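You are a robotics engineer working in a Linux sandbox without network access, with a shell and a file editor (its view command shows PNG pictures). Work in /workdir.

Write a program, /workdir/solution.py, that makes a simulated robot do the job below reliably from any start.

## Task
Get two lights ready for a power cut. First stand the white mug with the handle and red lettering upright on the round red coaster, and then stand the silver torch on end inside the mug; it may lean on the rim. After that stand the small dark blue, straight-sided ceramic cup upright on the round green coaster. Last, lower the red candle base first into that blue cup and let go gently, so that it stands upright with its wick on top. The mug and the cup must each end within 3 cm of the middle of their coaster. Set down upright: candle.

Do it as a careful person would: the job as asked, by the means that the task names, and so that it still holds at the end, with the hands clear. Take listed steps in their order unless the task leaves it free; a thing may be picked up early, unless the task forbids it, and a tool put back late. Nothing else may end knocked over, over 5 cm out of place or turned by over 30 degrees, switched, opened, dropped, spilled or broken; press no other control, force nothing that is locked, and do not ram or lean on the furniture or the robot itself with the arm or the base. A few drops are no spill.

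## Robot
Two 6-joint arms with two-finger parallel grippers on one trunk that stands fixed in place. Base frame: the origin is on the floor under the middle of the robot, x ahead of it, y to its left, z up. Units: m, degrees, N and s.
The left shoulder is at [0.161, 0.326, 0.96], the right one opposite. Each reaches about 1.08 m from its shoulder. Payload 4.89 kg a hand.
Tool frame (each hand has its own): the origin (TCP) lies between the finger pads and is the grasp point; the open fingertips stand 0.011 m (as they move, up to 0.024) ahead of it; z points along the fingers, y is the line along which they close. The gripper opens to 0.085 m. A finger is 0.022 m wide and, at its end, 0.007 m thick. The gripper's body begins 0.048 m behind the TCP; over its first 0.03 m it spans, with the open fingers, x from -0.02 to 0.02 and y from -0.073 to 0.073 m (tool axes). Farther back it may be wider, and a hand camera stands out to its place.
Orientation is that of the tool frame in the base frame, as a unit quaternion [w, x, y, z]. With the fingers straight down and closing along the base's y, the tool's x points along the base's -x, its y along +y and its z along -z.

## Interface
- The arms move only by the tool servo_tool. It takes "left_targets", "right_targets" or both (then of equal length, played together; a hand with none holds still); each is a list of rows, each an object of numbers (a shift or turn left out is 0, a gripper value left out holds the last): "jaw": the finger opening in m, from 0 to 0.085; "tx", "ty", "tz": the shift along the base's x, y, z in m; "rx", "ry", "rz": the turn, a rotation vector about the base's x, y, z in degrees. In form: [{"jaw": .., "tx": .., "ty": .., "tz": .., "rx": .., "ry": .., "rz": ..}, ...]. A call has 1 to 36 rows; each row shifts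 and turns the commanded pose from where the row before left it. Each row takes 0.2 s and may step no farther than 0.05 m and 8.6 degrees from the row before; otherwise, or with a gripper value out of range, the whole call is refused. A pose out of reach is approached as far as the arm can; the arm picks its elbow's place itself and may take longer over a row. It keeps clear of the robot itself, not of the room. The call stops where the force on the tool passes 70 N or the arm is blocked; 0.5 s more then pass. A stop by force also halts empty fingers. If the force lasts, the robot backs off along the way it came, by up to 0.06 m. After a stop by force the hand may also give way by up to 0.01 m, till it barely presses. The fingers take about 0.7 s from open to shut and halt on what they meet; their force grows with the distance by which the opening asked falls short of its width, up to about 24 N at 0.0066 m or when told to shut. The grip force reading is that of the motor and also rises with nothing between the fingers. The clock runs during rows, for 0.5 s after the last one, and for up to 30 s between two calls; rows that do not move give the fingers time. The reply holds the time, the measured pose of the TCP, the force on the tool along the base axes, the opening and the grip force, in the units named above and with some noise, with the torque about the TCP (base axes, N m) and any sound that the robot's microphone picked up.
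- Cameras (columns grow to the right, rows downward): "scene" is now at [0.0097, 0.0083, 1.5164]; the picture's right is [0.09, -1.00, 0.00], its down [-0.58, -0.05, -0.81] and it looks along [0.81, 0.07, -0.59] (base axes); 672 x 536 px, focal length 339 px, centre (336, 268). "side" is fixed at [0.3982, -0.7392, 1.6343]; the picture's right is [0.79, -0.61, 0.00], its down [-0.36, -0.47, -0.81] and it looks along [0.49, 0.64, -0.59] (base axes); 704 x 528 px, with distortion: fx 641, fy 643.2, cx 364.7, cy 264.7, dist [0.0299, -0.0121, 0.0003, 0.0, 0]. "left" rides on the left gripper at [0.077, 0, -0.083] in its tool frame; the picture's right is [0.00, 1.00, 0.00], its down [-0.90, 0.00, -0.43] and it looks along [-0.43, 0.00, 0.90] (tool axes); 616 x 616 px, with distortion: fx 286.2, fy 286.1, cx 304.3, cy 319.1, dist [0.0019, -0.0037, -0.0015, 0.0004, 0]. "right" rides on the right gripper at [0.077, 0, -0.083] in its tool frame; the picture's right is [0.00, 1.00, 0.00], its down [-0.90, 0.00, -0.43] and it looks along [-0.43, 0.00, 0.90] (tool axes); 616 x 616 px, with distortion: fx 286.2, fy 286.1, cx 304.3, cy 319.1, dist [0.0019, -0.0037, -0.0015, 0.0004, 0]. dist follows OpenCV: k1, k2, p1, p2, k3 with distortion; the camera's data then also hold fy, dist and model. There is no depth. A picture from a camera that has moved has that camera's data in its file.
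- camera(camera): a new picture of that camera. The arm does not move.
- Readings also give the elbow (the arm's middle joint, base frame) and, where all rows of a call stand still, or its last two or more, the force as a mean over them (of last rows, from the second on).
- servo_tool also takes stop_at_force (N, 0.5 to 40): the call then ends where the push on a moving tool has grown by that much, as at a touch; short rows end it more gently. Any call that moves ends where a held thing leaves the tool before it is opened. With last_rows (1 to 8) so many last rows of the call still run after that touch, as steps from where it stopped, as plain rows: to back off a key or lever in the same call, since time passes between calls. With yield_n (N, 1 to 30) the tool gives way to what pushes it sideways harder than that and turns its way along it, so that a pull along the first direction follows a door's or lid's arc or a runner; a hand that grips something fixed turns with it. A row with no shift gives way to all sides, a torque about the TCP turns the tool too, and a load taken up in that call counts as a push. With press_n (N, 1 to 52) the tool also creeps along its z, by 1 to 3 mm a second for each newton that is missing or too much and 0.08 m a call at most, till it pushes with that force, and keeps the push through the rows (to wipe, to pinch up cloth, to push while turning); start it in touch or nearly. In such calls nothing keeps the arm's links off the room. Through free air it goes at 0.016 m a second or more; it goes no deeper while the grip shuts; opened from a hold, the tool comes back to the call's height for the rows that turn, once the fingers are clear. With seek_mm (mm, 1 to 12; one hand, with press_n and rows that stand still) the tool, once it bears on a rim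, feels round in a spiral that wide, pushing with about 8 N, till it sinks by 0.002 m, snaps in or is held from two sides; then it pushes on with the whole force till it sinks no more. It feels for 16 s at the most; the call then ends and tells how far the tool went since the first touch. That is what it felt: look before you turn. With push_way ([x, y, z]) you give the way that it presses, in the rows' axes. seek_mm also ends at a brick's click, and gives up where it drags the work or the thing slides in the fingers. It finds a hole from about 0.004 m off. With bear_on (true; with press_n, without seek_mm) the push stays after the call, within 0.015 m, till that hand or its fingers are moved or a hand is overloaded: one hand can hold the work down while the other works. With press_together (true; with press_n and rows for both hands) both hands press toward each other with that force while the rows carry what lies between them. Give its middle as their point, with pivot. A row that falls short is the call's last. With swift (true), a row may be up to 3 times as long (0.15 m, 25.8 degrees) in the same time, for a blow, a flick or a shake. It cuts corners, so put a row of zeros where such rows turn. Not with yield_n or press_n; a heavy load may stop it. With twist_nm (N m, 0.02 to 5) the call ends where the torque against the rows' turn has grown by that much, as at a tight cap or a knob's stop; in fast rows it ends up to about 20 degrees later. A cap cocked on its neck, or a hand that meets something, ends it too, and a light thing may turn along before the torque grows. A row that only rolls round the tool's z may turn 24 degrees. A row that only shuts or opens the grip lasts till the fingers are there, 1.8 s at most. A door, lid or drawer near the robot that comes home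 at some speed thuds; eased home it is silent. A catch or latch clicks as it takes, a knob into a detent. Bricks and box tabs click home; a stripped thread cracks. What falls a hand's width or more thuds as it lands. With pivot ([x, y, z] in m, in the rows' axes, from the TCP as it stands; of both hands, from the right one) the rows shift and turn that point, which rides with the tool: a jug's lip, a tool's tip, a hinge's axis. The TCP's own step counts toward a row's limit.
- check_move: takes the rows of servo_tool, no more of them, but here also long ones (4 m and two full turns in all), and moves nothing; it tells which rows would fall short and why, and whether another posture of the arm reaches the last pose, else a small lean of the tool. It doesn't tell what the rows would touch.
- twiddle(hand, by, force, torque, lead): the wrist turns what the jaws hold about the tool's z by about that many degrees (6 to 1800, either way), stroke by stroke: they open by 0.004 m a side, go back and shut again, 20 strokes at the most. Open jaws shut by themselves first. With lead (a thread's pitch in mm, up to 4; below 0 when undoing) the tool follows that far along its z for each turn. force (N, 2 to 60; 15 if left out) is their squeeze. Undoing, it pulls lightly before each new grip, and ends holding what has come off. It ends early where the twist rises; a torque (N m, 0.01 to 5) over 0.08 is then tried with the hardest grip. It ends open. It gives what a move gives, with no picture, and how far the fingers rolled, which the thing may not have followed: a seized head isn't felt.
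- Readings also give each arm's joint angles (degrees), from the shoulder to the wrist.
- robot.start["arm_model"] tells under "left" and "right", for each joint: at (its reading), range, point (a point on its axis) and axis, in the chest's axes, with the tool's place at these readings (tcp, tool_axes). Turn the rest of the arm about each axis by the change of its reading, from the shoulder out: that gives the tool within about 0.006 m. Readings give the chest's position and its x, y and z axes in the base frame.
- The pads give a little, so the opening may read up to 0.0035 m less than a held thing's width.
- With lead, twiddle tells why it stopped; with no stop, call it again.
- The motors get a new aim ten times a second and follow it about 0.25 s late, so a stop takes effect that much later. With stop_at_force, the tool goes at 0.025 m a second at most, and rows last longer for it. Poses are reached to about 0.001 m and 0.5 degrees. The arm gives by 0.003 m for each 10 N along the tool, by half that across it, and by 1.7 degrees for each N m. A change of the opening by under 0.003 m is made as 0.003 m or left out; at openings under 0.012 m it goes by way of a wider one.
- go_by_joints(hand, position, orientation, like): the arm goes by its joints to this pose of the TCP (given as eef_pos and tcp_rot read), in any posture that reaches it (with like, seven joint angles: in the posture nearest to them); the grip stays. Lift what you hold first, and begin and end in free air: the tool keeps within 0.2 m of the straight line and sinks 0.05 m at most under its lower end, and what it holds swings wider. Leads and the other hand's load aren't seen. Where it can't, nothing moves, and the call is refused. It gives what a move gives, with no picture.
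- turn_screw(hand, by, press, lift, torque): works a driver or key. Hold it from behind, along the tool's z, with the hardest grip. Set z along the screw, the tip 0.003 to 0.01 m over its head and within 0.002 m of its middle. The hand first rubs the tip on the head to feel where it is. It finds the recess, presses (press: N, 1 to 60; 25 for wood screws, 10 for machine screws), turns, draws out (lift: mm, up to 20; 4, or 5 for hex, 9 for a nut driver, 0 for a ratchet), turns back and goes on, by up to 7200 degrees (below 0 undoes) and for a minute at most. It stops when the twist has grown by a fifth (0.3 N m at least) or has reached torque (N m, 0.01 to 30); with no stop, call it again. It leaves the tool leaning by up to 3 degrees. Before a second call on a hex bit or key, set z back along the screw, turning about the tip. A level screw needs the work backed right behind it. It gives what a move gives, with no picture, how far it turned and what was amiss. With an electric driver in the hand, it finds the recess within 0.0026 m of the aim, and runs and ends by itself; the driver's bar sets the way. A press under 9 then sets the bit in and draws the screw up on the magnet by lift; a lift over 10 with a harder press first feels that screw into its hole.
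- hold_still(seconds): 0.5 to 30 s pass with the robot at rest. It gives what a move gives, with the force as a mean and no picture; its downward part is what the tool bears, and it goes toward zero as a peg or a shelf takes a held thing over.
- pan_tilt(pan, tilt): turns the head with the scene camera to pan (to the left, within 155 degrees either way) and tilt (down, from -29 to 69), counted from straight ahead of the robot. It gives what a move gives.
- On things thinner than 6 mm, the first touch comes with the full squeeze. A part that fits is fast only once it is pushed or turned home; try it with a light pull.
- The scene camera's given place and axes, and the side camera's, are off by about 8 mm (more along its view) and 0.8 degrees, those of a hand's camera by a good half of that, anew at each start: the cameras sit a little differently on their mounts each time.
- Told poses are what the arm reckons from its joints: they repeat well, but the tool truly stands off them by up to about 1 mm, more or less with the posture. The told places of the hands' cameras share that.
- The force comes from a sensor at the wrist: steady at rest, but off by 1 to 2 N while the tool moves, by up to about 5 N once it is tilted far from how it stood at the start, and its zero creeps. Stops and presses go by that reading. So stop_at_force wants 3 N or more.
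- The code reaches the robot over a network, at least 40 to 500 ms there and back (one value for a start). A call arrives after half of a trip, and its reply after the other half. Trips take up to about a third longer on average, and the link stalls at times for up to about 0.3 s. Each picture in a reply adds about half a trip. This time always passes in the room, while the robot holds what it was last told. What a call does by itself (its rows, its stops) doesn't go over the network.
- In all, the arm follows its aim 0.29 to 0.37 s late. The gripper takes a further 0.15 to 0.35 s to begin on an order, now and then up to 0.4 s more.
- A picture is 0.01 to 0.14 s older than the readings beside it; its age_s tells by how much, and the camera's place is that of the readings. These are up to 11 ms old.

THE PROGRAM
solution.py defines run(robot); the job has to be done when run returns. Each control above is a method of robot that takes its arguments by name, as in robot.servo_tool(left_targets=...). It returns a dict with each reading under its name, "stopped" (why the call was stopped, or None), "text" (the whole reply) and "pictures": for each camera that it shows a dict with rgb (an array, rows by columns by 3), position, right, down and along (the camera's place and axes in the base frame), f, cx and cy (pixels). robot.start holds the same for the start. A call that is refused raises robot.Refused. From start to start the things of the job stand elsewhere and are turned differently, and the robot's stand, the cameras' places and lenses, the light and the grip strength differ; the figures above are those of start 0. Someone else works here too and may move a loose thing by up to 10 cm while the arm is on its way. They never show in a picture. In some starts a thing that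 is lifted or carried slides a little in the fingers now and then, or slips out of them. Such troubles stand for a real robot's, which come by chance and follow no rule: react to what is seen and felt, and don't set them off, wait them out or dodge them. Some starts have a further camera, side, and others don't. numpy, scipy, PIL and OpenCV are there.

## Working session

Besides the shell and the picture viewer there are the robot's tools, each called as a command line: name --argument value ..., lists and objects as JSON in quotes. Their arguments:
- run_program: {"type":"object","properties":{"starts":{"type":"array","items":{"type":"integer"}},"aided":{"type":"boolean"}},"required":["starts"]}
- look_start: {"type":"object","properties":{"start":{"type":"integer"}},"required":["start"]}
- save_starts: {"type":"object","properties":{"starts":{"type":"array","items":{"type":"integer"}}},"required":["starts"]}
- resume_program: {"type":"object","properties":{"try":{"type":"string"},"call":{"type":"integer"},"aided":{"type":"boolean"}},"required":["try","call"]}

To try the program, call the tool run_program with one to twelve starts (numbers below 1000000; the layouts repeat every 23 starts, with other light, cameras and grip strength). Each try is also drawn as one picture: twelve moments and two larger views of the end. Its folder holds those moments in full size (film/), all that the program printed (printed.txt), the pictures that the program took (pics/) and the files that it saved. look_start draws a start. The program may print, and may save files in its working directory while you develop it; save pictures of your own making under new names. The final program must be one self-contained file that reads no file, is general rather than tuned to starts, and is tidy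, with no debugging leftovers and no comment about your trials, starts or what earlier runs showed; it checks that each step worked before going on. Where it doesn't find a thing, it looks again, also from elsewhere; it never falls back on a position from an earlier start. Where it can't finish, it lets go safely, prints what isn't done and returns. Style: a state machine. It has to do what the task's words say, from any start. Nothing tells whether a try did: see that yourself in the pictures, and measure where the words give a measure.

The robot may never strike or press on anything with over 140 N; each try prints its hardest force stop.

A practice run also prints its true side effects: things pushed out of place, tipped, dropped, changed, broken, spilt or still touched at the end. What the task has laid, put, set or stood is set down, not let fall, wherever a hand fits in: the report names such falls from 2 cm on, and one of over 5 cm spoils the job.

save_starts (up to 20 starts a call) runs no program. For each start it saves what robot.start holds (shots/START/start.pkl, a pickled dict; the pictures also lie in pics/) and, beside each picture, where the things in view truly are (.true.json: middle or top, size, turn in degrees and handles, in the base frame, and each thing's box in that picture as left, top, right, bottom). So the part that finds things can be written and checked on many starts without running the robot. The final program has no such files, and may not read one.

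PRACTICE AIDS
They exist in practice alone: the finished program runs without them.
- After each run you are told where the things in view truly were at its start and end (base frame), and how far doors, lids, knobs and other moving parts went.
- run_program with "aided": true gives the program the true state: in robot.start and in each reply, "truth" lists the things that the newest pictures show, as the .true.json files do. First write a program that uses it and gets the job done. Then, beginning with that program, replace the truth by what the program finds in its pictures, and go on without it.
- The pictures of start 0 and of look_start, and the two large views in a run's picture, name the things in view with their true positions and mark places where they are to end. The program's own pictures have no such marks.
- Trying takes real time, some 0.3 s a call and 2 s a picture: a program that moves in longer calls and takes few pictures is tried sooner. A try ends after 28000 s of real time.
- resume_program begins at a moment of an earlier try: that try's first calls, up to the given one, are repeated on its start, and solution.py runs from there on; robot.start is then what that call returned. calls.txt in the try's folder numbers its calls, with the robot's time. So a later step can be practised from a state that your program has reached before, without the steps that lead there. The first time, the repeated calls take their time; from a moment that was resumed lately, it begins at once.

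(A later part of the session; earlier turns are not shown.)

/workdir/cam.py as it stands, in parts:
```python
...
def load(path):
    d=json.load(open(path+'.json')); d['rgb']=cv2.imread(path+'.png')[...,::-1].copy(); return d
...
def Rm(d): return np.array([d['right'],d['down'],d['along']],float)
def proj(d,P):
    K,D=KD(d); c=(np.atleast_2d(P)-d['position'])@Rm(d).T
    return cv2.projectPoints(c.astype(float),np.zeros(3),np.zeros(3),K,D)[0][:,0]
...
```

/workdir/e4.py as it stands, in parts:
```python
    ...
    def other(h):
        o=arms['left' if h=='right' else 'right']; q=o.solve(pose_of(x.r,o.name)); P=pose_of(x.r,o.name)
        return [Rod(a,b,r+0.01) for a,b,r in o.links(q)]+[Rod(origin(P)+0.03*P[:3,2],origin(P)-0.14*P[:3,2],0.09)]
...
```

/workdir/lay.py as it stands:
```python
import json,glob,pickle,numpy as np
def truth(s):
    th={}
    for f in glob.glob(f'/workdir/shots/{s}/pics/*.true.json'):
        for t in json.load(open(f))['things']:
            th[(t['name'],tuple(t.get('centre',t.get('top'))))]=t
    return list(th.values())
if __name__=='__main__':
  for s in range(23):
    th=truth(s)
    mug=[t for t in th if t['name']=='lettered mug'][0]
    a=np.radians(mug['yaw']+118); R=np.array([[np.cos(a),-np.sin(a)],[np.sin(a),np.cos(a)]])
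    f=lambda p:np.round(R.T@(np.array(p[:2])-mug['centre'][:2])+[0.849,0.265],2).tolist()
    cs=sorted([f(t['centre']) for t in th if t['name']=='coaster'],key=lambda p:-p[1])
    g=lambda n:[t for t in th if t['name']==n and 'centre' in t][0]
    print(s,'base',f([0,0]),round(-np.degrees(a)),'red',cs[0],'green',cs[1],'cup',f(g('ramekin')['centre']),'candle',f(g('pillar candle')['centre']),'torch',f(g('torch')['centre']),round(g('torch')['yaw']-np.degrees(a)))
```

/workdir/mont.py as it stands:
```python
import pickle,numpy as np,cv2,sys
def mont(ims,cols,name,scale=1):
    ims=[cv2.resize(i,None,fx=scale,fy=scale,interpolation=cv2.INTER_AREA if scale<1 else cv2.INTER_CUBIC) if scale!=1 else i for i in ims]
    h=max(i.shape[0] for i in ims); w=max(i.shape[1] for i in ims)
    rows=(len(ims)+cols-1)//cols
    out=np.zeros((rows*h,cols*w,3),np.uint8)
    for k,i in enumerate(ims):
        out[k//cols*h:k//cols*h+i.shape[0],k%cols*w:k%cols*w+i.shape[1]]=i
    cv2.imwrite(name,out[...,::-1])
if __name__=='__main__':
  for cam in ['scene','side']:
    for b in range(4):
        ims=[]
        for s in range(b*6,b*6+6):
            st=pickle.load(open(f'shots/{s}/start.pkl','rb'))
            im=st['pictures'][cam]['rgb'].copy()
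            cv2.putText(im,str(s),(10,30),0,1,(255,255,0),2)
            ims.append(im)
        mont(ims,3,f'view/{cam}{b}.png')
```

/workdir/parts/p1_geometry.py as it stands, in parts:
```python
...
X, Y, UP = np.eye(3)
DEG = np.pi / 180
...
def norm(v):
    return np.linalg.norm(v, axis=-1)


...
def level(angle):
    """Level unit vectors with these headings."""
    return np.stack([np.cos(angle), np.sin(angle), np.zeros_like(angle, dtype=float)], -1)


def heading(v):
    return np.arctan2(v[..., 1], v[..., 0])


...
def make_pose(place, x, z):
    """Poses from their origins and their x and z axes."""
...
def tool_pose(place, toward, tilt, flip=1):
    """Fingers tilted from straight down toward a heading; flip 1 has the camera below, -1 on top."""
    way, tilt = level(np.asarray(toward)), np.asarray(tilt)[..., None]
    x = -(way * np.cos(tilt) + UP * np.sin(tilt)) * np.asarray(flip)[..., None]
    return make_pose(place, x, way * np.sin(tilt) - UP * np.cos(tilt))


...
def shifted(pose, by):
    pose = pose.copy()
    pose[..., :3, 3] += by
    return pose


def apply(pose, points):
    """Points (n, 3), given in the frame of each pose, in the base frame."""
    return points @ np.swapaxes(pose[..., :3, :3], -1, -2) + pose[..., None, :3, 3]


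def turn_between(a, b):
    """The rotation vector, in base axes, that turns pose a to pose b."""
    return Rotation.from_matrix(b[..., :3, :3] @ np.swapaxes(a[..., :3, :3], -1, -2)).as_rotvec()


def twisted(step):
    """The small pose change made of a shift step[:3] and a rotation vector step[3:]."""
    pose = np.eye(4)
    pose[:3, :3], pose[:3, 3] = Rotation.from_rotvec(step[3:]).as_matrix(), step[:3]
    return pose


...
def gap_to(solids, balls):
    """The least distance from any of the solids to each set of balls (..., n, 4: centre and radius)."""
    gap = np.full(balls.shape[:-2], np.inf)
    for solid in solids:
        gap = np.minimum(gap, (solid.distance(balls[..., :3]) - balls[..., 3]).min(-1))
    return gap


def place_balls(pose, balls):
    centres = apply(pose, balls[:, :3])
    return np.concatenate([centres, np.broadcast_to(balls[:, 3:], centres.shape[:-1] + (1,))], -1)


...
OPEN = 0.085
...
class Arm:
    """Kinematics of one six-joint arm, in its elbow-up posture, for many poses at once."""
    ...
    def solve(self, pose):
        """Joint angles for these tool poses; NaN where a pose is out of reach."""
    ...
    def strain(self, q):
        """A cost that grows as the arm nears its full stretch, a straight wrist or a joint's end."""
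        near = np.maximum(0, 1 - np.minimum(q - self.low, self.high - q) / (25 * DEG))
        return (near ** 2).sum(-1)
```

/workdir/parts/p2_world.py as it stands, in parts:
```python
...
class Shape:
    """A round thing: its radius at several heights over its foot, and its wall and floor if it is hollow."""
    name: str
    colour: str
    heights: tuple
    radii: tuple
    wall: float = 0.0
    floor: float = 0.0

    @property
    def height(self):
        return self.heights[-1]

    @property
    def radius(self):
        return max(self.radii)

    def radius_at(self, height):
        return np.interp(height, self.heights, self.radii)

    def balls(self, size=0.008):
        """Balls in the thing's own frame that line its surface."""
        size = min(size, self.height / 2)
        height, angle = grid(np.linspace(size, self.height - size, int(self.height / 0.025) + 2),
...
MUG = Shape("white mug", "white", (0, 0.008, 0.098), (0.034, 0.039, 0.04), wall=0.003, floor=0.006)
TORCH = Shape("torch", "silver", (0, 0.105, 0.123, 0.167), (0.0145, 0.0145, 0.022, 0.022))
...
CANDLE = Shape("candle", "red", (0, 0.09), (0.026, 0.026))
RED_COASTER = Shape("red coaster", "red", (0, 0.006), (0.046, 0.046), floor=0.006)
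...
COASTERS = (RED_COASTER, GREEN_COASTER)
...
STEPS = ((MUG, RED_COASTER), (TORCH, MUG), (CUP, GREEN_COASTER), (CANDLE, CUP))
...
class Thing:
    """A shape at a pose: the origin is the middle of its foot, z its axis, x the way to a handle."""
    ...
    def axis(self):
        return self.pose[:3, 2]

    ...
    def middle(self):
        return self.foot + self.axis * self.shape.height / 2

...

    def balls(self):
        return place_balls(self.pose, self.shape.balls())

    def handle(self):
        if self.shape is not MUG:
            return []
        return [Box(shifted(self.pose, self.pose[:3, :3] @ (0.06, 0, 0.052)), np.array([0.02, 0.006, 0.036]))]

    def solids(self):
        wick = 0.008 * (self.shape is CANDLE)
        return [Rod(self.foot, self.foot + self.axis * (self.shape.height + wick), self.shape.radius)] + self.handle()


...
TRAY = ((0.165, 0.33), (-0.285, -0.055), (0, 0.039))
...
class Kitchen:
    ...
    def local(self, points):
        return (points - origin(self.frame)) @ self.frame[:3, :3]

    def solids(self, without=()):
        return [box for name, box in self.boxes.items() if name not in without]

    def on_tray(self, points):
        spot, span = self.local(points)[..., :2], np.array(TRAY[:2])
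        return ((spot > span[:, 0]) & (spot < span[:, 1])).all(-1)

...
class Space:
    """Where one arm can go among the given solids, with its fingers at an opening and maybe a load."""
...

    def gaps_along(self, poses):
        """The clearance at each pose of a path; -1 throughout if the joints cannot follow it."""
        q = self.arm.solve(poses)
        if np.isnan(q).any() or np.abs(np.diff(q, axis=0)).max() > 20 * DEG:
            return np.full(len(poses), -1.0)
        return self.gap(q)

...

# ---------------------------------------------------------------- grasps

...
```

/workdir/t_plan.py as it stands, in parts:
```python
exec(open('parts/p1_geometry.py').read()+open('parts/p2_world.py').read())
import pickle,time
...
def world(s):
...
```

View /workdir/view/a.png

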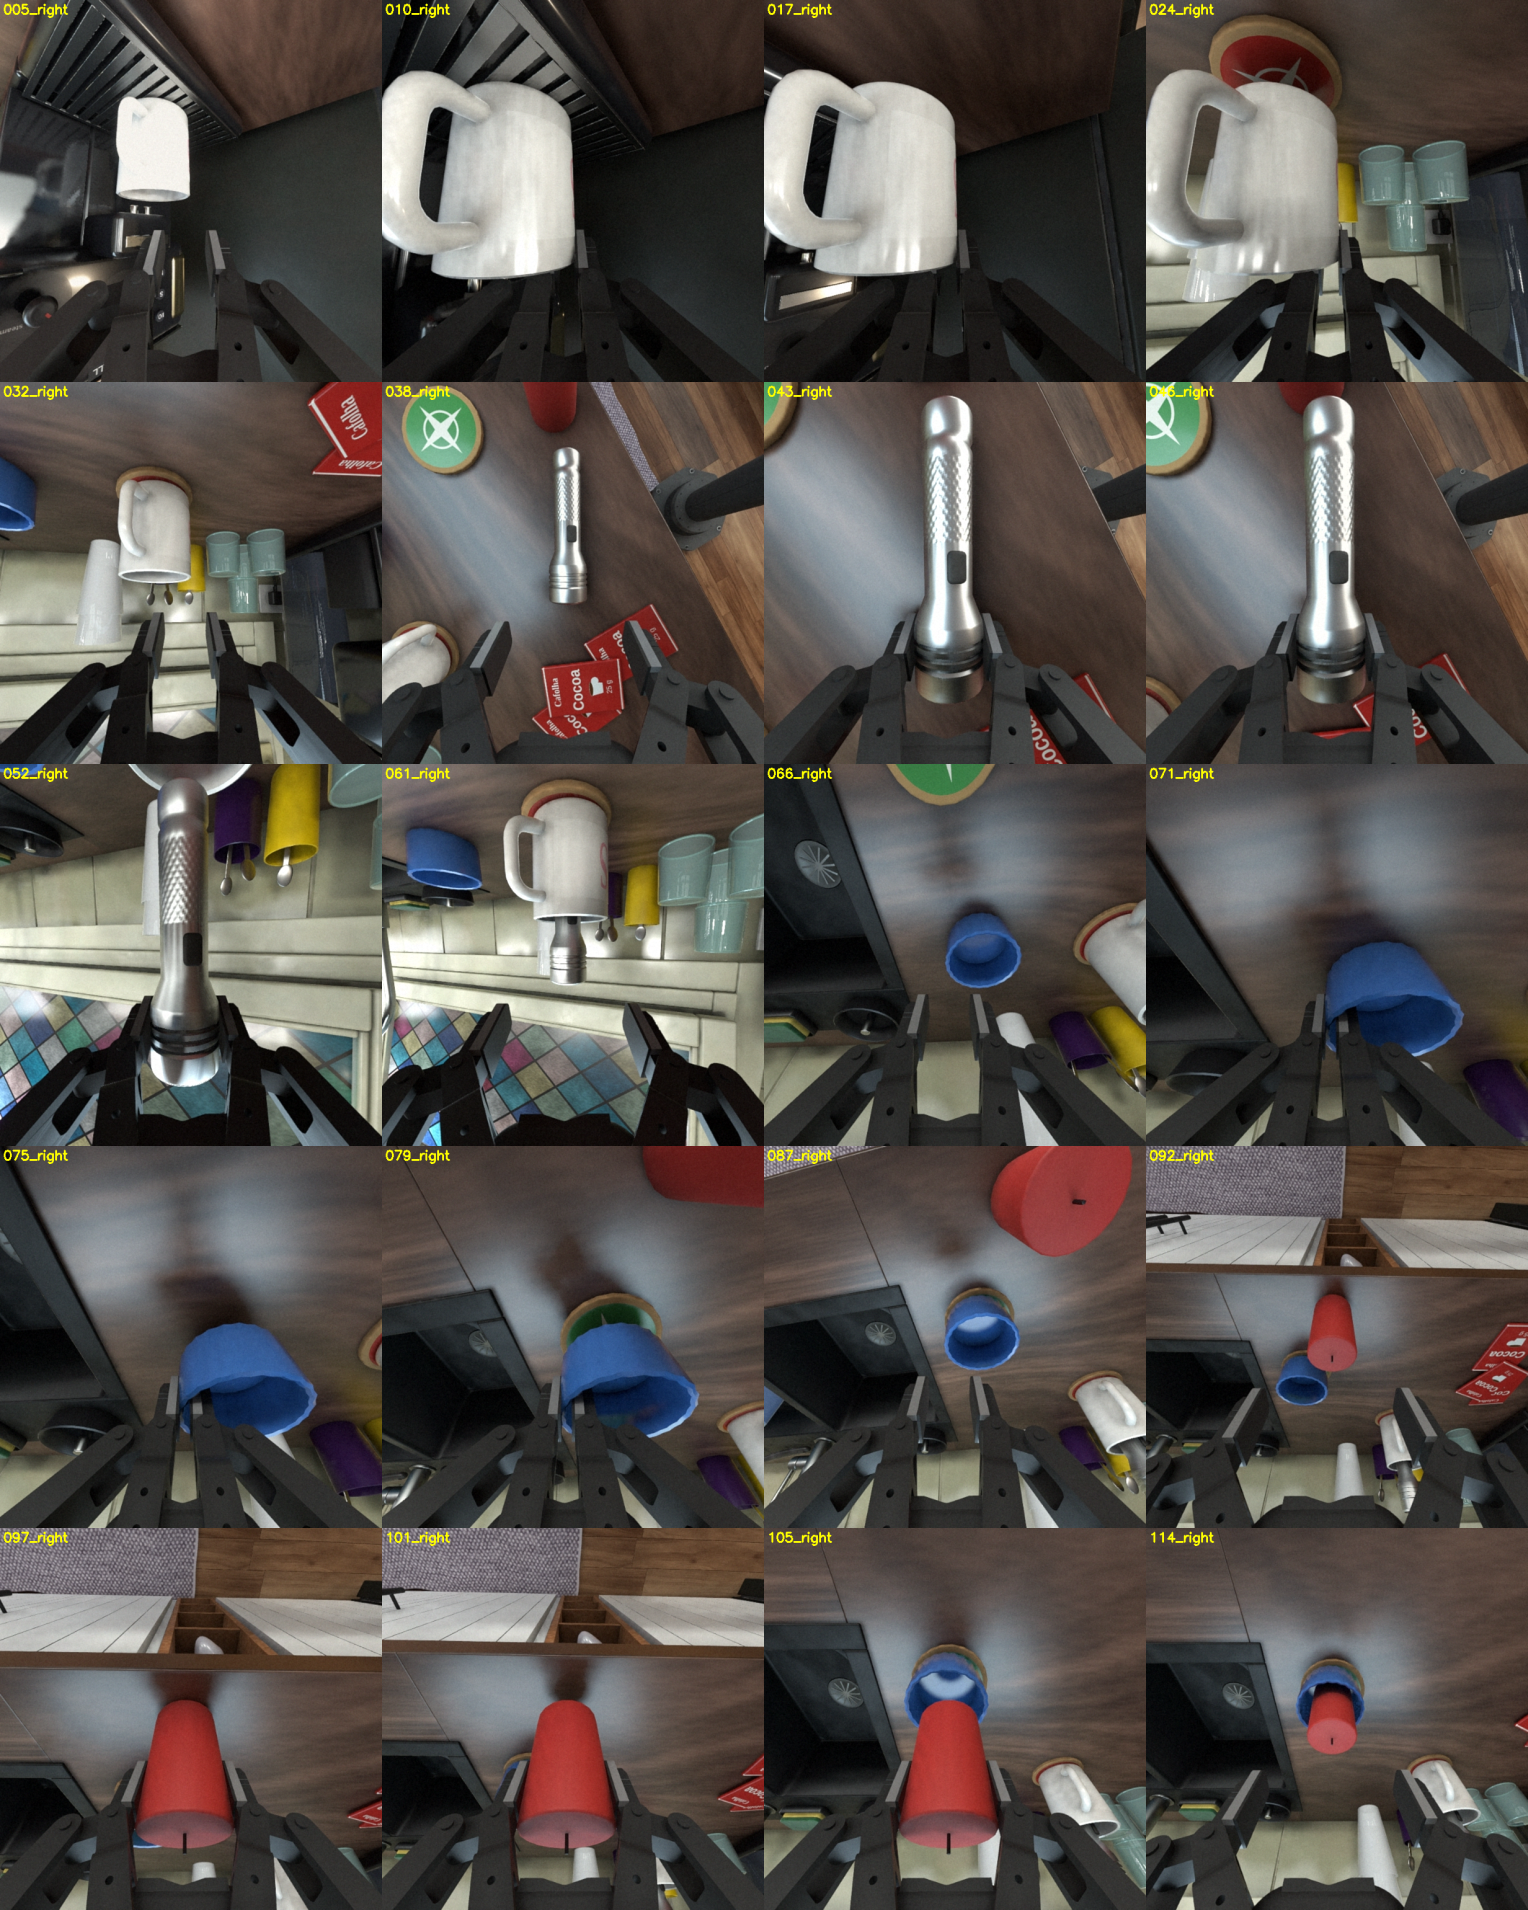

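```bash
cd /workdir; python - <<'EOF'
s=open('parts/p2_world.py').read()
i=s.index('# ---------------------------------------------------------------- grasps')
head=s[:i]
head=head.replace('''    def gaps_along(self, poses):''','''    def cost(self, *stages):
        """How awkward it is to pass through these poses; infinite if one is out of reach or touches something."""
        q = self.arm.solve(np.array(stages))
        gap = self.gap(q).min(0)
        cost = self.arm.strain(q).max(0) + 0.5 * np.maximum(0, 1 - gap / 0.03) ** 2 + 0.2 * np.cos(q[0, :, 4]) ** 2
        return np.where(gap > 0.002, cost, np.inf)

    def gaps_along(self, poses):''')
new='''# ---------------------------------------------------------------- grasps and set-downs

HEADINGS = np.arange(0, 360, 10) * DEG
STANDOFF = 0.1


@dataclass(eq=False)
class Grip:
    """A way to hold a shape: the tool's pose in the shape's frame, and the openings before and while holding."""
    pose: np.ndarray
    approach_jaw: float
    widths: tuple
    cost: float


def rim_grips(shape):
    """One finger inside the wall and one outside, with the part of the pads under the rim centred on the wall."""
    for tilt, side, flip in itertools.product(np.array([0, 15, 30, 40, 48, 55, 62]) * DEG, (-1, 1), (1, -1)):
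        depth = np.interp(tilt, (30 * DEG, 62 * DEG), (0.028, 0.018))
        behind = min(depth * np.tan(tilt), 0.0375 * np.sin(tilt))
        ahead = min(depth / max(np.tan(tilt), 1e-6), 0.022 * np.cos(tilt))
        corner = np.array([(behind - ahead) / 2, side * (shape.radius - 0.003), shape.height - depth])
        pose = tool_pose(corner, 0.0, tilt, flip)
        pose = shifted(pose, -0.024 * pose[:3, 2] - 0.011 * flip * pose[:3, 0])
        yield Grip(pose, 0.03, (0.0015, 0.024), 0.5 * (flip < 0) + (max(tilt - 25 * DEG, 0) / (35 * DEG)) ** 2)


def body_grips(thing, height, tilts, best_tilt, extra_cost=0.0):
    """Both fingers outside, at a height on the axis; a lying thing is taken a little above its axis."""
    shape = thing.shape
    width, above = 2 * shape.radius_at(height), (0.028 - shape.radius) * thing.lies
    end = end_down(shape, height)
    for tilt, flip in itertools.product(tilts, (1, -1)):
        pose = end @ tool_pose(np.array([-above, 0, max(height, shape.height - height)]), 0.0, tilt * DEG, flip)
        yield Grip(pose, min(width + 0.035, OPEN), (width - 0.01, width + 0.012),
                   extra_cost + 0.5 * (flip < 0) + 0.5 * ((tilt - best_tilt) / 30) ** 2)


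def grips_for(thing):
    if thing.shape.wall:
        return list(rim_grips(thing.shape))
    if thing.shape is TORCH:
        tilts = (32, 40, 48, 56, 64, 72, 80)
        return [*body_grips(thing, 0.138, tilts, 52), *body_grips(thing, 0.045, tilts, 52, extra_cost=0.8)]
    return list(body_grips(thing, 0.068, (0, 15, 30, 40, 48, 55, 62, 70), 50 if thing.lies else 20))


def end_down(shape, held_at):
    """The pose of a shape that stands on the end farther from the fingers; only the torch may go head down."""
    if shape is TORCH and held_at < shape.height / 2:
        return make_pose(UP * shape.height, X, -UP)
    return np.eye(4)


def spun(pose, angles):
    """A pose turned about its own z by each of the angles."""
    return pose @ make_pose(np.zeros(3), level(np.asarray(angles)), UP)


def backed(pose, distance):
    return shifted(pose, -distance * pose[..., :3, 2])


def seat(support):
    """Where the foot of a thing belongs on a coaster, in the mug or in the cup."""
    return support.foot + support.axis * support.shape.floor


def hover_height(support):
    return 0.025 + support.shape.height - support.shape.floor


@dataclass
class Plan:
    cost: float
    arm: Arm
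    grip: Grip
    pick: np.ndarray


class Planner:
    """Chooses how to take one thing and how to set it down, among the furniture and the other things."""

    def __init__(self, kitchen, things, shape):
        self.kitchen, self.shape, self.thing = kitchen, shape, things[shape]
        self.others = [thing for thing in things.values() if thing.shape is not shape]
        self.solids = kitchen.solids() + [solid for thing in self.others for solid in thing.solids()]

    def way_out(self, pick):
        """Poses that bring the held thing clear: level from under the spout, or else straight up."""
        foot = self.thing.foot
        if self.kitchen.on_tray(foot):
            lifted = shifted(pick, 0.005 * UP)
            return [lifted, shifted(lifted, self.kitchen.inward * (TRAY[0][0] - 0.035 - self.kitchen.local(foot)[0]))]
        rims = [hover_height(other) for other in self.others if norm(other.foot - foot) < other.shape.radius]
        return [shifted(pick, max([0.03] + rims) * UP)]

    def best_pick(self, arm, grip):
        spins = [heading(-UP @ self.thing.pose[:3, :3])] if self.thing.lies else HEADINGS
        picks = spun(self.thing.pose, spins) @ grip.pose
        space = Space(arm, self.solids + self.thing.handle(), grip.approach_jaw)
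        cost = space.cost(picks, backed(picks, STANDOFF / 2), backed(picks, STANDOFF))
        cost += np.where(np.isnan(arm.solve(self.way_out(picks)[-1])[:, 0]), np.inf, 0)
        return cost.min(), picks[cost.argmin()]

    def best_put(self, arm, grip, load, support, near=None):
        """The tool pose that stands the load (the thing's pose in the tool frame) on a support, and its cost."""
        unload = np.linalg.inv(load)
        rests = spun(make_pose(seat(support), X, UP), HEADINGS) @ end_down(self.shape, unload[2, 3])
        puts, rise = rests @ unload, hover_height(support) * UP
        cost = Space(arm, self.solids, grip.approach_jaw).cost(puts, shifted(puts, rise), backed(puts, STANDOFF))
        beside = self.kitchen.solids(("worktop",)) + [
            solid for other in self.others if other is not support and other.shape not in COASTERS
            for solid in other.solids()]
        room = gap_to(beside, place_balls(rests, self.shape.balls()))
        cost += np.where(room > 0, 0.5 * np.maximum(0, 1 - room / 0.03) ** 2, np.inf)
        if near is not None:
            cost += norm(turn_between(near, puts))
        return cost.min(), puts[cost.argmin()]

    def plans(self, arms, support):
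        """Every arm and grip that can both take the thing and set it down, the easiest first."""
        plans = []
        for arm, grip in itertools.product(arms, grips_for(self.thing)):
            cost, pick = self.best_pick(arm, grip)
            if np.isfinite(cost):
                cost += grip.cost + self.best_put(arm, grip, np.linalg.inv(pick) @ self.thing.pose, support)[0]
                plans.append(Plan(cost, arm, grip, pick))
        return sorted((plan for plan in plans if np.isfinite(plan.cost)), key=lambda plan: plan.cost)
'''
head=head.replace('''    def balls(self):
        return place_balls(self.pose, self.shape.balls())
''','''    @property
    def lies(self):
        return abs(self.axis[2]) < np.cos(50 * DEG)

    def balls(self):
        return place_balls(self.pose, self.shape.balls())
''')
open('parts/p2_world.py','w').write(head+new)
EOF
cat > t_mc.py <<'EOF'
exec(open('t_plan.py').read().split("if __name__")[0])
import sys
rng=np.random.default_rng(1)
def jiggle(k,T,shape):
    th=T[shape]
    for _ in range(100):
        d=level(np.array(rng.uniform(0,7)))*rng.uniform(0.03,0.1)
        P=th.pose.copy(); c=th.middle; R=twisted([0,0,0,0,0,rng.uniform(-.5,.5)])
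        P=shifted(R@shifted(P,-c),c+d); n=Thing(shape,P)
        b=n.balls(); loc=k.local(b[:,:3])
        if shape is MUG and not k.on_tray(n.foot+0.03*np.array([X,-X,Y,-Y])).all(): continue
        if k.local(n.middle)[0]<0.02 or loc[:,1].min()<-0.9: continue
        if gap_to(k.solids(('worktop','drip tray'))+[s for sh,t in T.items() if sh is not shape for s in t.solids()],b)>0.005: return n
    return th
N=int(sys.argv[1])
for s in range(23):
    st,k,T=world(s); arms=[Arm(h,st) for h in ('left','right')]; line=f'{s:2d}'; t0=time.time()
    for shape,sup in STEPS:
        pl=Planner(k,T,shape); P=pl.plans(arms,T[sup]); fails=0
        for i in range(N):
            T2=dict(T); T2[shape]=jiggle(k,T,shape); fails+=not Planner(k,T2,shape).plans(arms,T[sup])
        if not P: line+=' | NONE'; continue
        p=P[0]; load=np.linalg.inv(p.pick)@T[shape].pose; c,put=pl.best_put(p.arm,p.grip,load,T[sup])
        line+=' | %s %s %.1f t%2.0f%s f%d'%(shape.name[-3:],p.arm.name[0],p.cost,np.arccos(-put[2,2])/DEG,'D' if (put@load)[2,2]<0 else ' ',fails)
        T[shape]=Thing(shape,put@load)
    print(line,round(time.time()-t0,1),flush=True)
EOF
python t_mc.py 8
```

```text
 0 | mug r 1.2 t55  f0 | rch r 0.8 t80  f0 | cup r 0.1 t15  f0 | dle r 0.1 t15  f0 11.7
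 1 | mug r 1.4 t55  f3 | rch r 0.4 t64  f0 | cup r 0.4 t40  f2 | dle r 0.1 t15  f0 8.6
 2 | mug l 0.3 t30  f1 | rch r 0.7 t72  f0 | cup r 0.1 t15  f0 | dle r 0.1 t15  f0 14.0
 3 | mug r 0.3 t40  f2 | rch r 0.2 t56  f0 | cup r 0.1 t30  f0 | dle r 0.1 t15  f0 13.1
 4 | mug l 0.2 t30  f1 | rch l 0.7 t80  f0 | cup r 0.3 t40  f1 | dle r 0.1 t15  f0 10.9
 5 | mug l 0.6 t48  f3 | NONE | cup r 0.5 t40  f2 | dle r 0.4 t30  f0 7.8
 6 | mug l 0.2 t30  f0 | rch l 0.6 t72  f0 | cup l 0.1 t15  f0 | dle l 0.1 t15  f0 10.7
 7 | mug l 0.3 t40  f0 | rch l 0.2 t56  f0 | cup r 0.1 t15  f0 | dle r 0.1 t15  f0 12.9
 8 | mug l 1.4 t55  f1 | rch r 0.2 t56  f0 | cup r 0.1 t30  f0 | dle r 0.1 t15  f0 9.5
 9 | mug r 0.3 t40  f0 | rch r 0.2 t56  f0 | cup r 0.1 t30  f0 | dle r 0.1 t15  f0 11.4
10 | mug l 0.6 t48  f2 | rch r 0.3 t64  f0 | cup r 0.2 t40  f0 | dle r 0.1 t15  f0 11.1
11 | mug l 0.2 t30  f2 | rch l 0.2 t56  f0 | cup r 0.5 t48  f2 | dle l 0.1 t15  f0 11.2
12 | mug r 0.3 t40  f1 | rch r 0.5 t56  f0 | cup r 0.1 t15  f0 | dle r 0.1 t15  f0 12.7
13 | mug l 1.1 t55  f1 | rch r 0.4 t72  f0 | cup r 0.1 t30  f0 | dle r 0.1 t15  f0 10.1
14 | mug l 1.2 t55  f0 | rch r 1.3 t64D f0 | cup r 0.1 t30  f0 | dle l 0.1 t15  f0 11.9
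15 | mug r 0.3 t40  f2 | rch r 1.3 t56D f0 | cup r 0.1 t15  f0 | dle r 0.1 t15  f0 12.5
16 | mug r 0.2 t30  f0 | rch r 0.2 t56  f0 | cup r 0.1 t15  f0 | dle r 0.1 t15  f0 13.8
17 | mug l 0.2 t30  f2 | rch l 0.8 t56  f0 | cup l 0.1 t15  f0 | dle l 0.1 t15  f0 12.4
18 | mug r 1.5 t55  f1 | rch r 1.8 t48D f1 | cup r 0.3 t40  f0 | dle r 0.1 t15  f0 9.1
19 | mug l 0.3 t40  f2 | rch r 0.2 t56  f0 | cup r 0.1 t30  f0 | dle r 0.1 t15  f0 12.7
20 | mug r 0.3 t40  f3 | rch r 0.2 t56  f0 | cup r 0.1 t30  f0 | dle r 0.1 t15  f0 12.1
21 | mug l 0.5 t40  f0 | rch r 1.1 t80  f0 | cup r 0.3 t40  f2 | dle r 0.2 t30  f0 8.2
22 | mug r 0.3 t40  f0 | rch r 0.2 t64  f0 | cup r 0.1 t15  f0 | dle r 0.1 t15  f0 14.9
```

```bash
cd /workdir; cat > t_tray.py <<'EOF'
exec(open('t_plan.py').read().split("if __name__")[0])
W=[world(s) for s in (0,1,3,5,8,10,13,14,18,20)]
print('      '+' '.join('%5.2f'%y for y in np.arange(-0.09,-0.26,-0.02)))
for x in (0.275,0.26,0.241,0.22,0.2):
    line='%.3f '%x
    for y in np.arange(-0.09,-0.26,-0.02):
        n=0;m=0
        for st,k,T in W:
            arms=[Arm(h,st) for h in ('left','right')]
            T=dict(T); P=T[MUG].pose.copy(); P[:3,3]=apply(k.frame,np.array([[x,y,0.039]]))[0]; T[MUG]=Thing(MUG,P)
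            pl=Planner(k,T,MUG); n+=bool(pl.plans(arms,T[RED_COASTER])); m+=any(np.isfinite(pl.best_pick(a,g)[0]) for a in arms for g in grips_for(T[MUG]))
        line+=' %2d/%2d'%(n,m)
    print(line,flush=True)
EOF
python t_tray.py; ls runs/003_start0/pics runs/004_start0/pics | tr '\n' ' '
```

```text
      -0.09 -0.11 -0.13 -0.15 -0.17 -0.19 -0.21 -0.23 -0.25
0.275   0/ 0  0/ 0  0/ 0  0/ 0  0/ 0  0/ 0  0/ 0 10/10  0/ 0
0.260   2/ 2  2/ 2  2/ 2  2/ 2  9/10  9/10 10/10 10/10 10/10
0.241   9/10  9/10  9/10 10/10 10/10 10/10 10/10 10/10 10/10
0.220   9/10  9/10 10/10 10/10 10/10 10/10 10/10 10/10 10/10
0.200   9/10 10/10 10/10 10/10 10/10 10/10 10/10 10/10 10/10
runs/003_start0/pics: 000_left.json 000_left.png 000_right.json 000_right.png 000_scene.json 000_scene.png 000_side.json 000_side.png 002_left.json 002_left.png 005_left.json 005_left.png 008_left.json 008_left.png 010_left.json 010_left.png 012_right.json 012_right.png 016_right.json 016_right.png 019_right.json 019_right.png 021_right.json 021_right.png 022_left.json 022_left.png 026_right.json 026_right.png  runs/004_start0/pics: 000_left.json 000_left.png 000_right.json 000_right.png 000_scene.json 000_scene.png 000_side.json 000_side.png 002_scene.json 002_scene.png 004_scene.json 004_scene.png 006_scene.json 006_scene.png 008_scene.json 008_scene.png 010_scene.json 010_scene.png 012_scene.json 012_scene.png 014_right.json 014_right.png 016_right.json 016_right.png 019_right.json 019_right.png 021_right.json 021_right.png 023_right.json 023_right.png 026_right.json 026_right.png 028_right.json 028_right.png 030_right.json 030_right.png 033_right.json 033_right.png 035_right.json 035_right.png 
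```

```bash
cd /workdir; cat > ov.py <<'EOF'
exec(open('t_plan.py').read().split("if __name__")[0])
import cam,sys
from mont import mont
def draw_boxes(d,k,names,im):
    for n in names:
        b=k.boxes[n]; c=np.array(list(itertools.product((-1,1),repeat=3)))*b.half
        for i in range(8):
            for j in range(i):
                if (c[i]!=c[j]).sum()==1:
                    P=apply(b.pose,np.linspace(c[i],c[j],40)); z=(P-d['position'])@np.array(d['along'])
                    uv=cam.proj(d,P); loc=(P-d['position'])@cam.Rm(d).T; ok=(z>0.03)&(np.abs(loc[:,:2]).max(1)<1.3*z)
                    for a in range(39):
                        if ok[a] and ok[a+1]: cv2.line(im,tuple(int(v) for v in uv[a]),tuple(int(v) for v in uv[a+1]),(0,255,0),1)
if __name__=='__main__':
    st,k,T=world(0); ims=[]
    for f in sys.argv[1:]:
        d=cam.load(f); im=(255*(d['rgb']/255.)**0.55).astype(np.uint8)
        draw_boxes(d,k,['drip tray','machine',"machine's panel",'spout','steam wand','steam pipe'],im); ims.append(im[::-1,::-1].copy())
    mont(ims,3,'view/a.png',0.85)
EOF
python ov.py runs/003_start0/pics/0{02,05,08,10}_left runs/003_start0/pics/0{19,21}_right
```

```text
(no output)
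```

View /workdir/view/a.png

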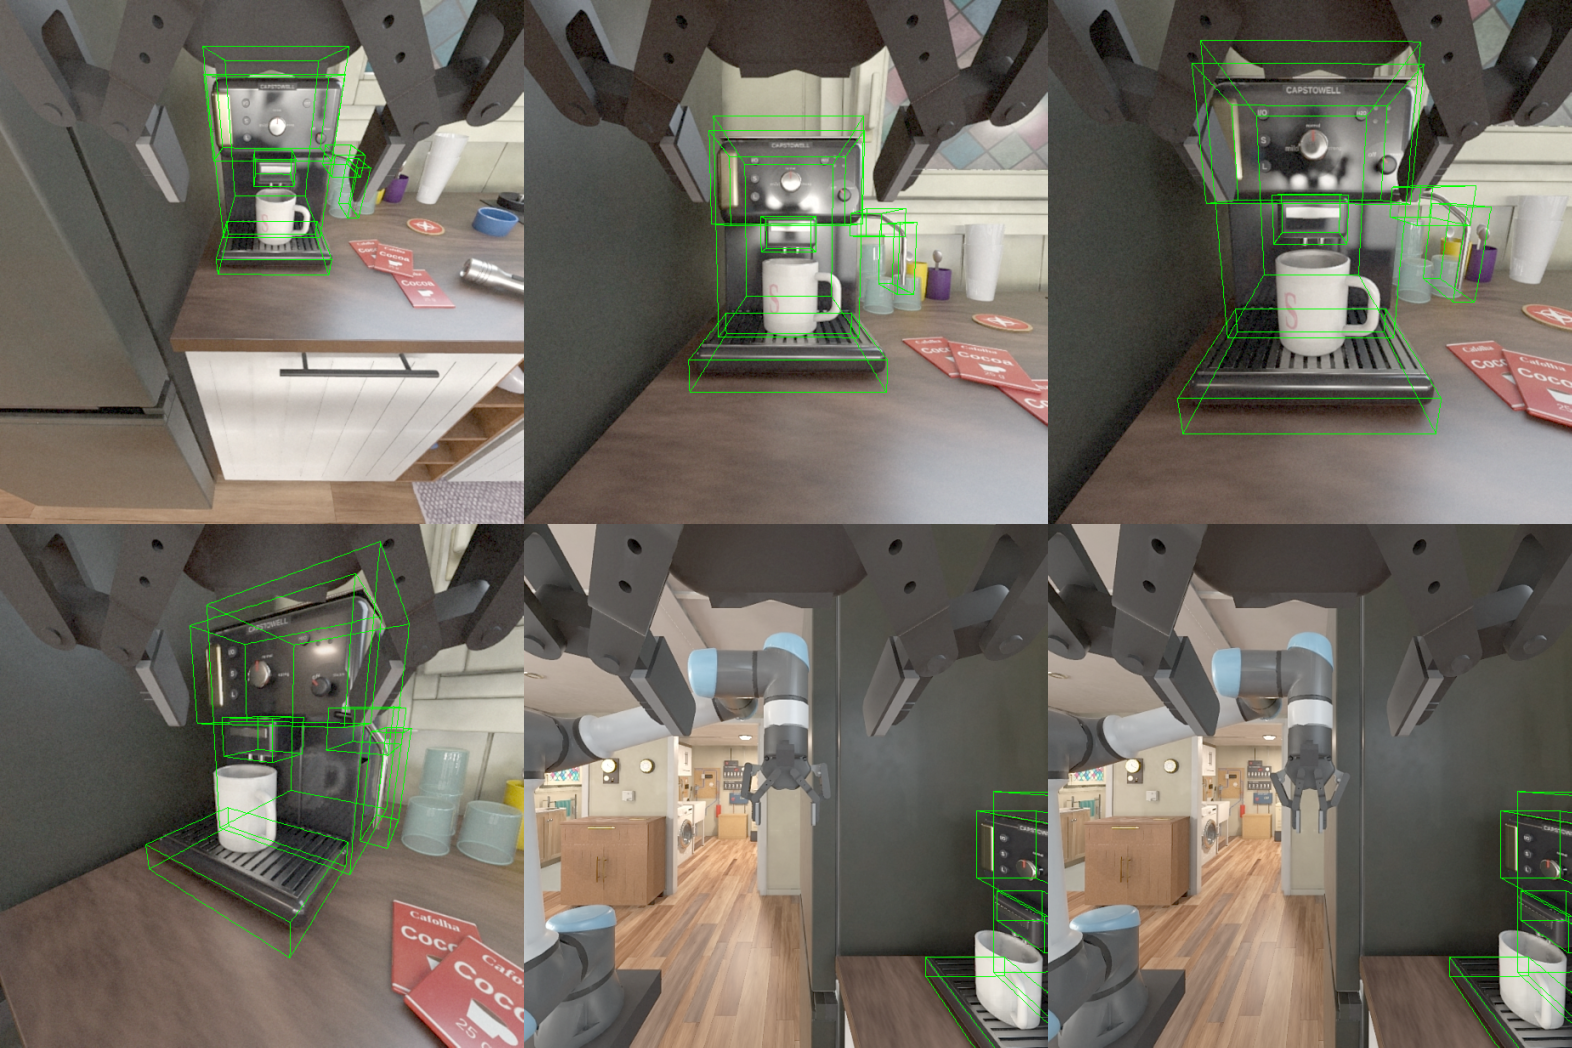

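```bash
cd /workdir; cat > t_why.py <<'EOF'
exec(open('t_plan.py').read().split("if __name__")[0])
for s in (5,18,14,15):
    st,k,T=world(s); arms=[Arm(h,st) for h in ('left','right')]
    pl=Planner(k,T,MUG); p=pl.plans(arms,T[RED_COASTER])[0]; load=np.linalg.inv(p.pick)@T[MUG].pose; T[MUG]=Thing(MUG,pl.best_put(p.arm,p.grip,load,T[RED_COASTER])[1]@load)
    print(s,'torch',T[TORCH].middle.round(2),heading(T[TORCH].axis)/DEG,'mug',T[MUG].foot.round(2),'candle',T[CANDLE].foot.round(2))
    pl=Planner(k,T,TORCH)
    for a in arms:
        o=[]
        for g in grips_for(T[TORCH]):
            c,pick=pl.best_pick(a,g); c2,put=pl.best_put(a,g,np.linalg.inv(g.pose),T[MUG])
            o.append('%s%2.0f%s:%s/%s'%('D' if g.pose[2,2]>0 else 'U',np.arccos(abs(g.pose[2,2]))/DEG,'f' if (g.pose[2,0]>0)==(g.pose[2,2]<0) else '','%.1f'%c,'%.1f'%c2))
        print('  ',a.name,' '.join(x for x in o if x.count('inf')<2))
EOF
python t_why.py
```

```text
5 torch [ 0.75 -0.13  0.93] -128.0 mug [1.03 0.07 0.92] candle [ 0.74 -0.28  0.91]
   left U56:inf/0.3 U56f:inf/1.3 U64:inf/0.1 U72:inf/0.0 U72f:inf/1.9 U80:inf/0.1 D56:inf/0.3 D56f:inf/1.2 D64:inf/0.2 D72:inf/0.1 D72f:inf/1.7 D80:inf/0.3
   right U64:0.4/inf U64f:0.4/inf U72:0.2/inf U72f:0.2/inf U80:0.1/inf U80f:0.1/inf D80:0.3/inf D80f:0.3/inf
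18 torch [ 0.76 -0.21  0.93] 4.0 mug [ 0.91 -0.23  0.92] candle [ 0.74 -0.35  0.91]
   left U72:inf/0.8 U80:inf/0.7 D32:0.3/inf D32f:0.3/inf D40:0.3/inf D40f:0.3/inf D48:0.3/inf D48f:0.3/inf D56:0.3/inf D56f:0.3/inf D64:0.2/inf D64f:0.2/inf D72:0.3/0.7 D72f:0.3/inf D80:inf/0.7
   right U32:inf/0.0 U32f:inf/0.0 U40:inf/0.0 U40f:inf/0.0 U48:inf/0.0 U48f:inf/0.1 U56:inf/0.0 U56f:inf/0.1 U64:inf/0.0 U64f:inf/0.1 U72:inf/0.0 U72f:inf/0.3 U80:inf/0.1 U80f:inf/0.8 D32:inf/0.2 D32f:0.2/0.2 D40:inf/0.2 D40f:0.2/0.2 D48:inf/0.2 D48f:0.2/0.2 D56:inf/0.2 D56f:0.2/0.3 D64:inf/0.1 D64f:0.2/0.3 D72:inf/0.1 D72f:0.2/0.4 D80:inf/0.2 D80f:0.2/0.9
14 torch [ 0.8  -0.05  0.93] -55.0 mug [ 1.01 -0.01  0.92] candle [ 0.65 -0.26  0.91]
   left U64:inf/1.3 U72:inf/0.7 U80:inf/0.7 D32:0.4/inf D40:0.3/inf D40f:0.3/inf D48:0.3/inf D48f:0.3/inf D56:0.3/inf D56f:0.3/inf D64:0.2/0.9 D64f:0.2/inf D72:0.2/0.6 D72f:0.2/inf D80:0.2/0.6 D80f:0.2/inf
   right U56:inf/0.7 U56f:inf/1.6 U64:inf/0.1 U64f:inf/0.9 U72:inf/0.1 U72f:inf/1.1 U80:0.7/0.4 U80f:0.7/1.7 D32:0.4/inf D40:0.3/inf D40f:0.4/inf D48:0.3/inf D48f:0.3/inf D56:0.3/0.6 D56f:0.3/1.4 D64:0.3/0.2 D64f:0.3/0.9 D72:0.2/0.2 D72f:0.2/1.0 D80:0.2/0.4 D80f:0.2/1.7
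15 torch [ 0.7  -0.16  0.93] -14.0 mug [ 0.85 -0.18  0.92] candle [ 0.7  -0.39  0.91]
   left U48:inf/0.0 U48f:inf/0.4 U56:inf/0.0 U56f:inf/0.2 U64:inf/0.0 U64f:inf/0.4 U72:inf/0.0 U72f:inf/0.7 U80:inf/0.0 D32:0.8/inf D32f:0.2/inf D40:0.7/0.8 D40f:0.2/1.4 D48:0.6/0.2 D48f:0.2/0.4 D56:0.5/0.2 D56f:0.2/0.4 D64:0.5/0.1 D64f:0.2/0.5 D72:0.5/0.1 D72f:0.2/0.8 D80:0.5/0.3 D80f:0.2/inf
   right U32:inf/0.0 U32f:inf/0.0 U40:inf/0.0 U40f:inf/0.0 U48:inf/0.0 U48f:inf/0.1 U56:inf/0.0 U56f:inf/0.1 U64:inf/0.0 U64f:inf/0.1 U72:inf/0.0 U72f:inf/0.4 U80:inf/0.0 U80f:inf/0.9 D32:0.5/0.2 D32f:0.3/0.2 D40:0.4/0.2 D40f:0.3/0.2 D48:0.3/0.2 D48f:0.2/0.2 D56:0.3/0.2 D56f:0.2/0.2 D64:0.3/0.1 D64f:0.2/0.3 D72:0.3/0.1 D72f:0.2/0.5 D80:0.3/0.3 D80f:0.2/0.9
```

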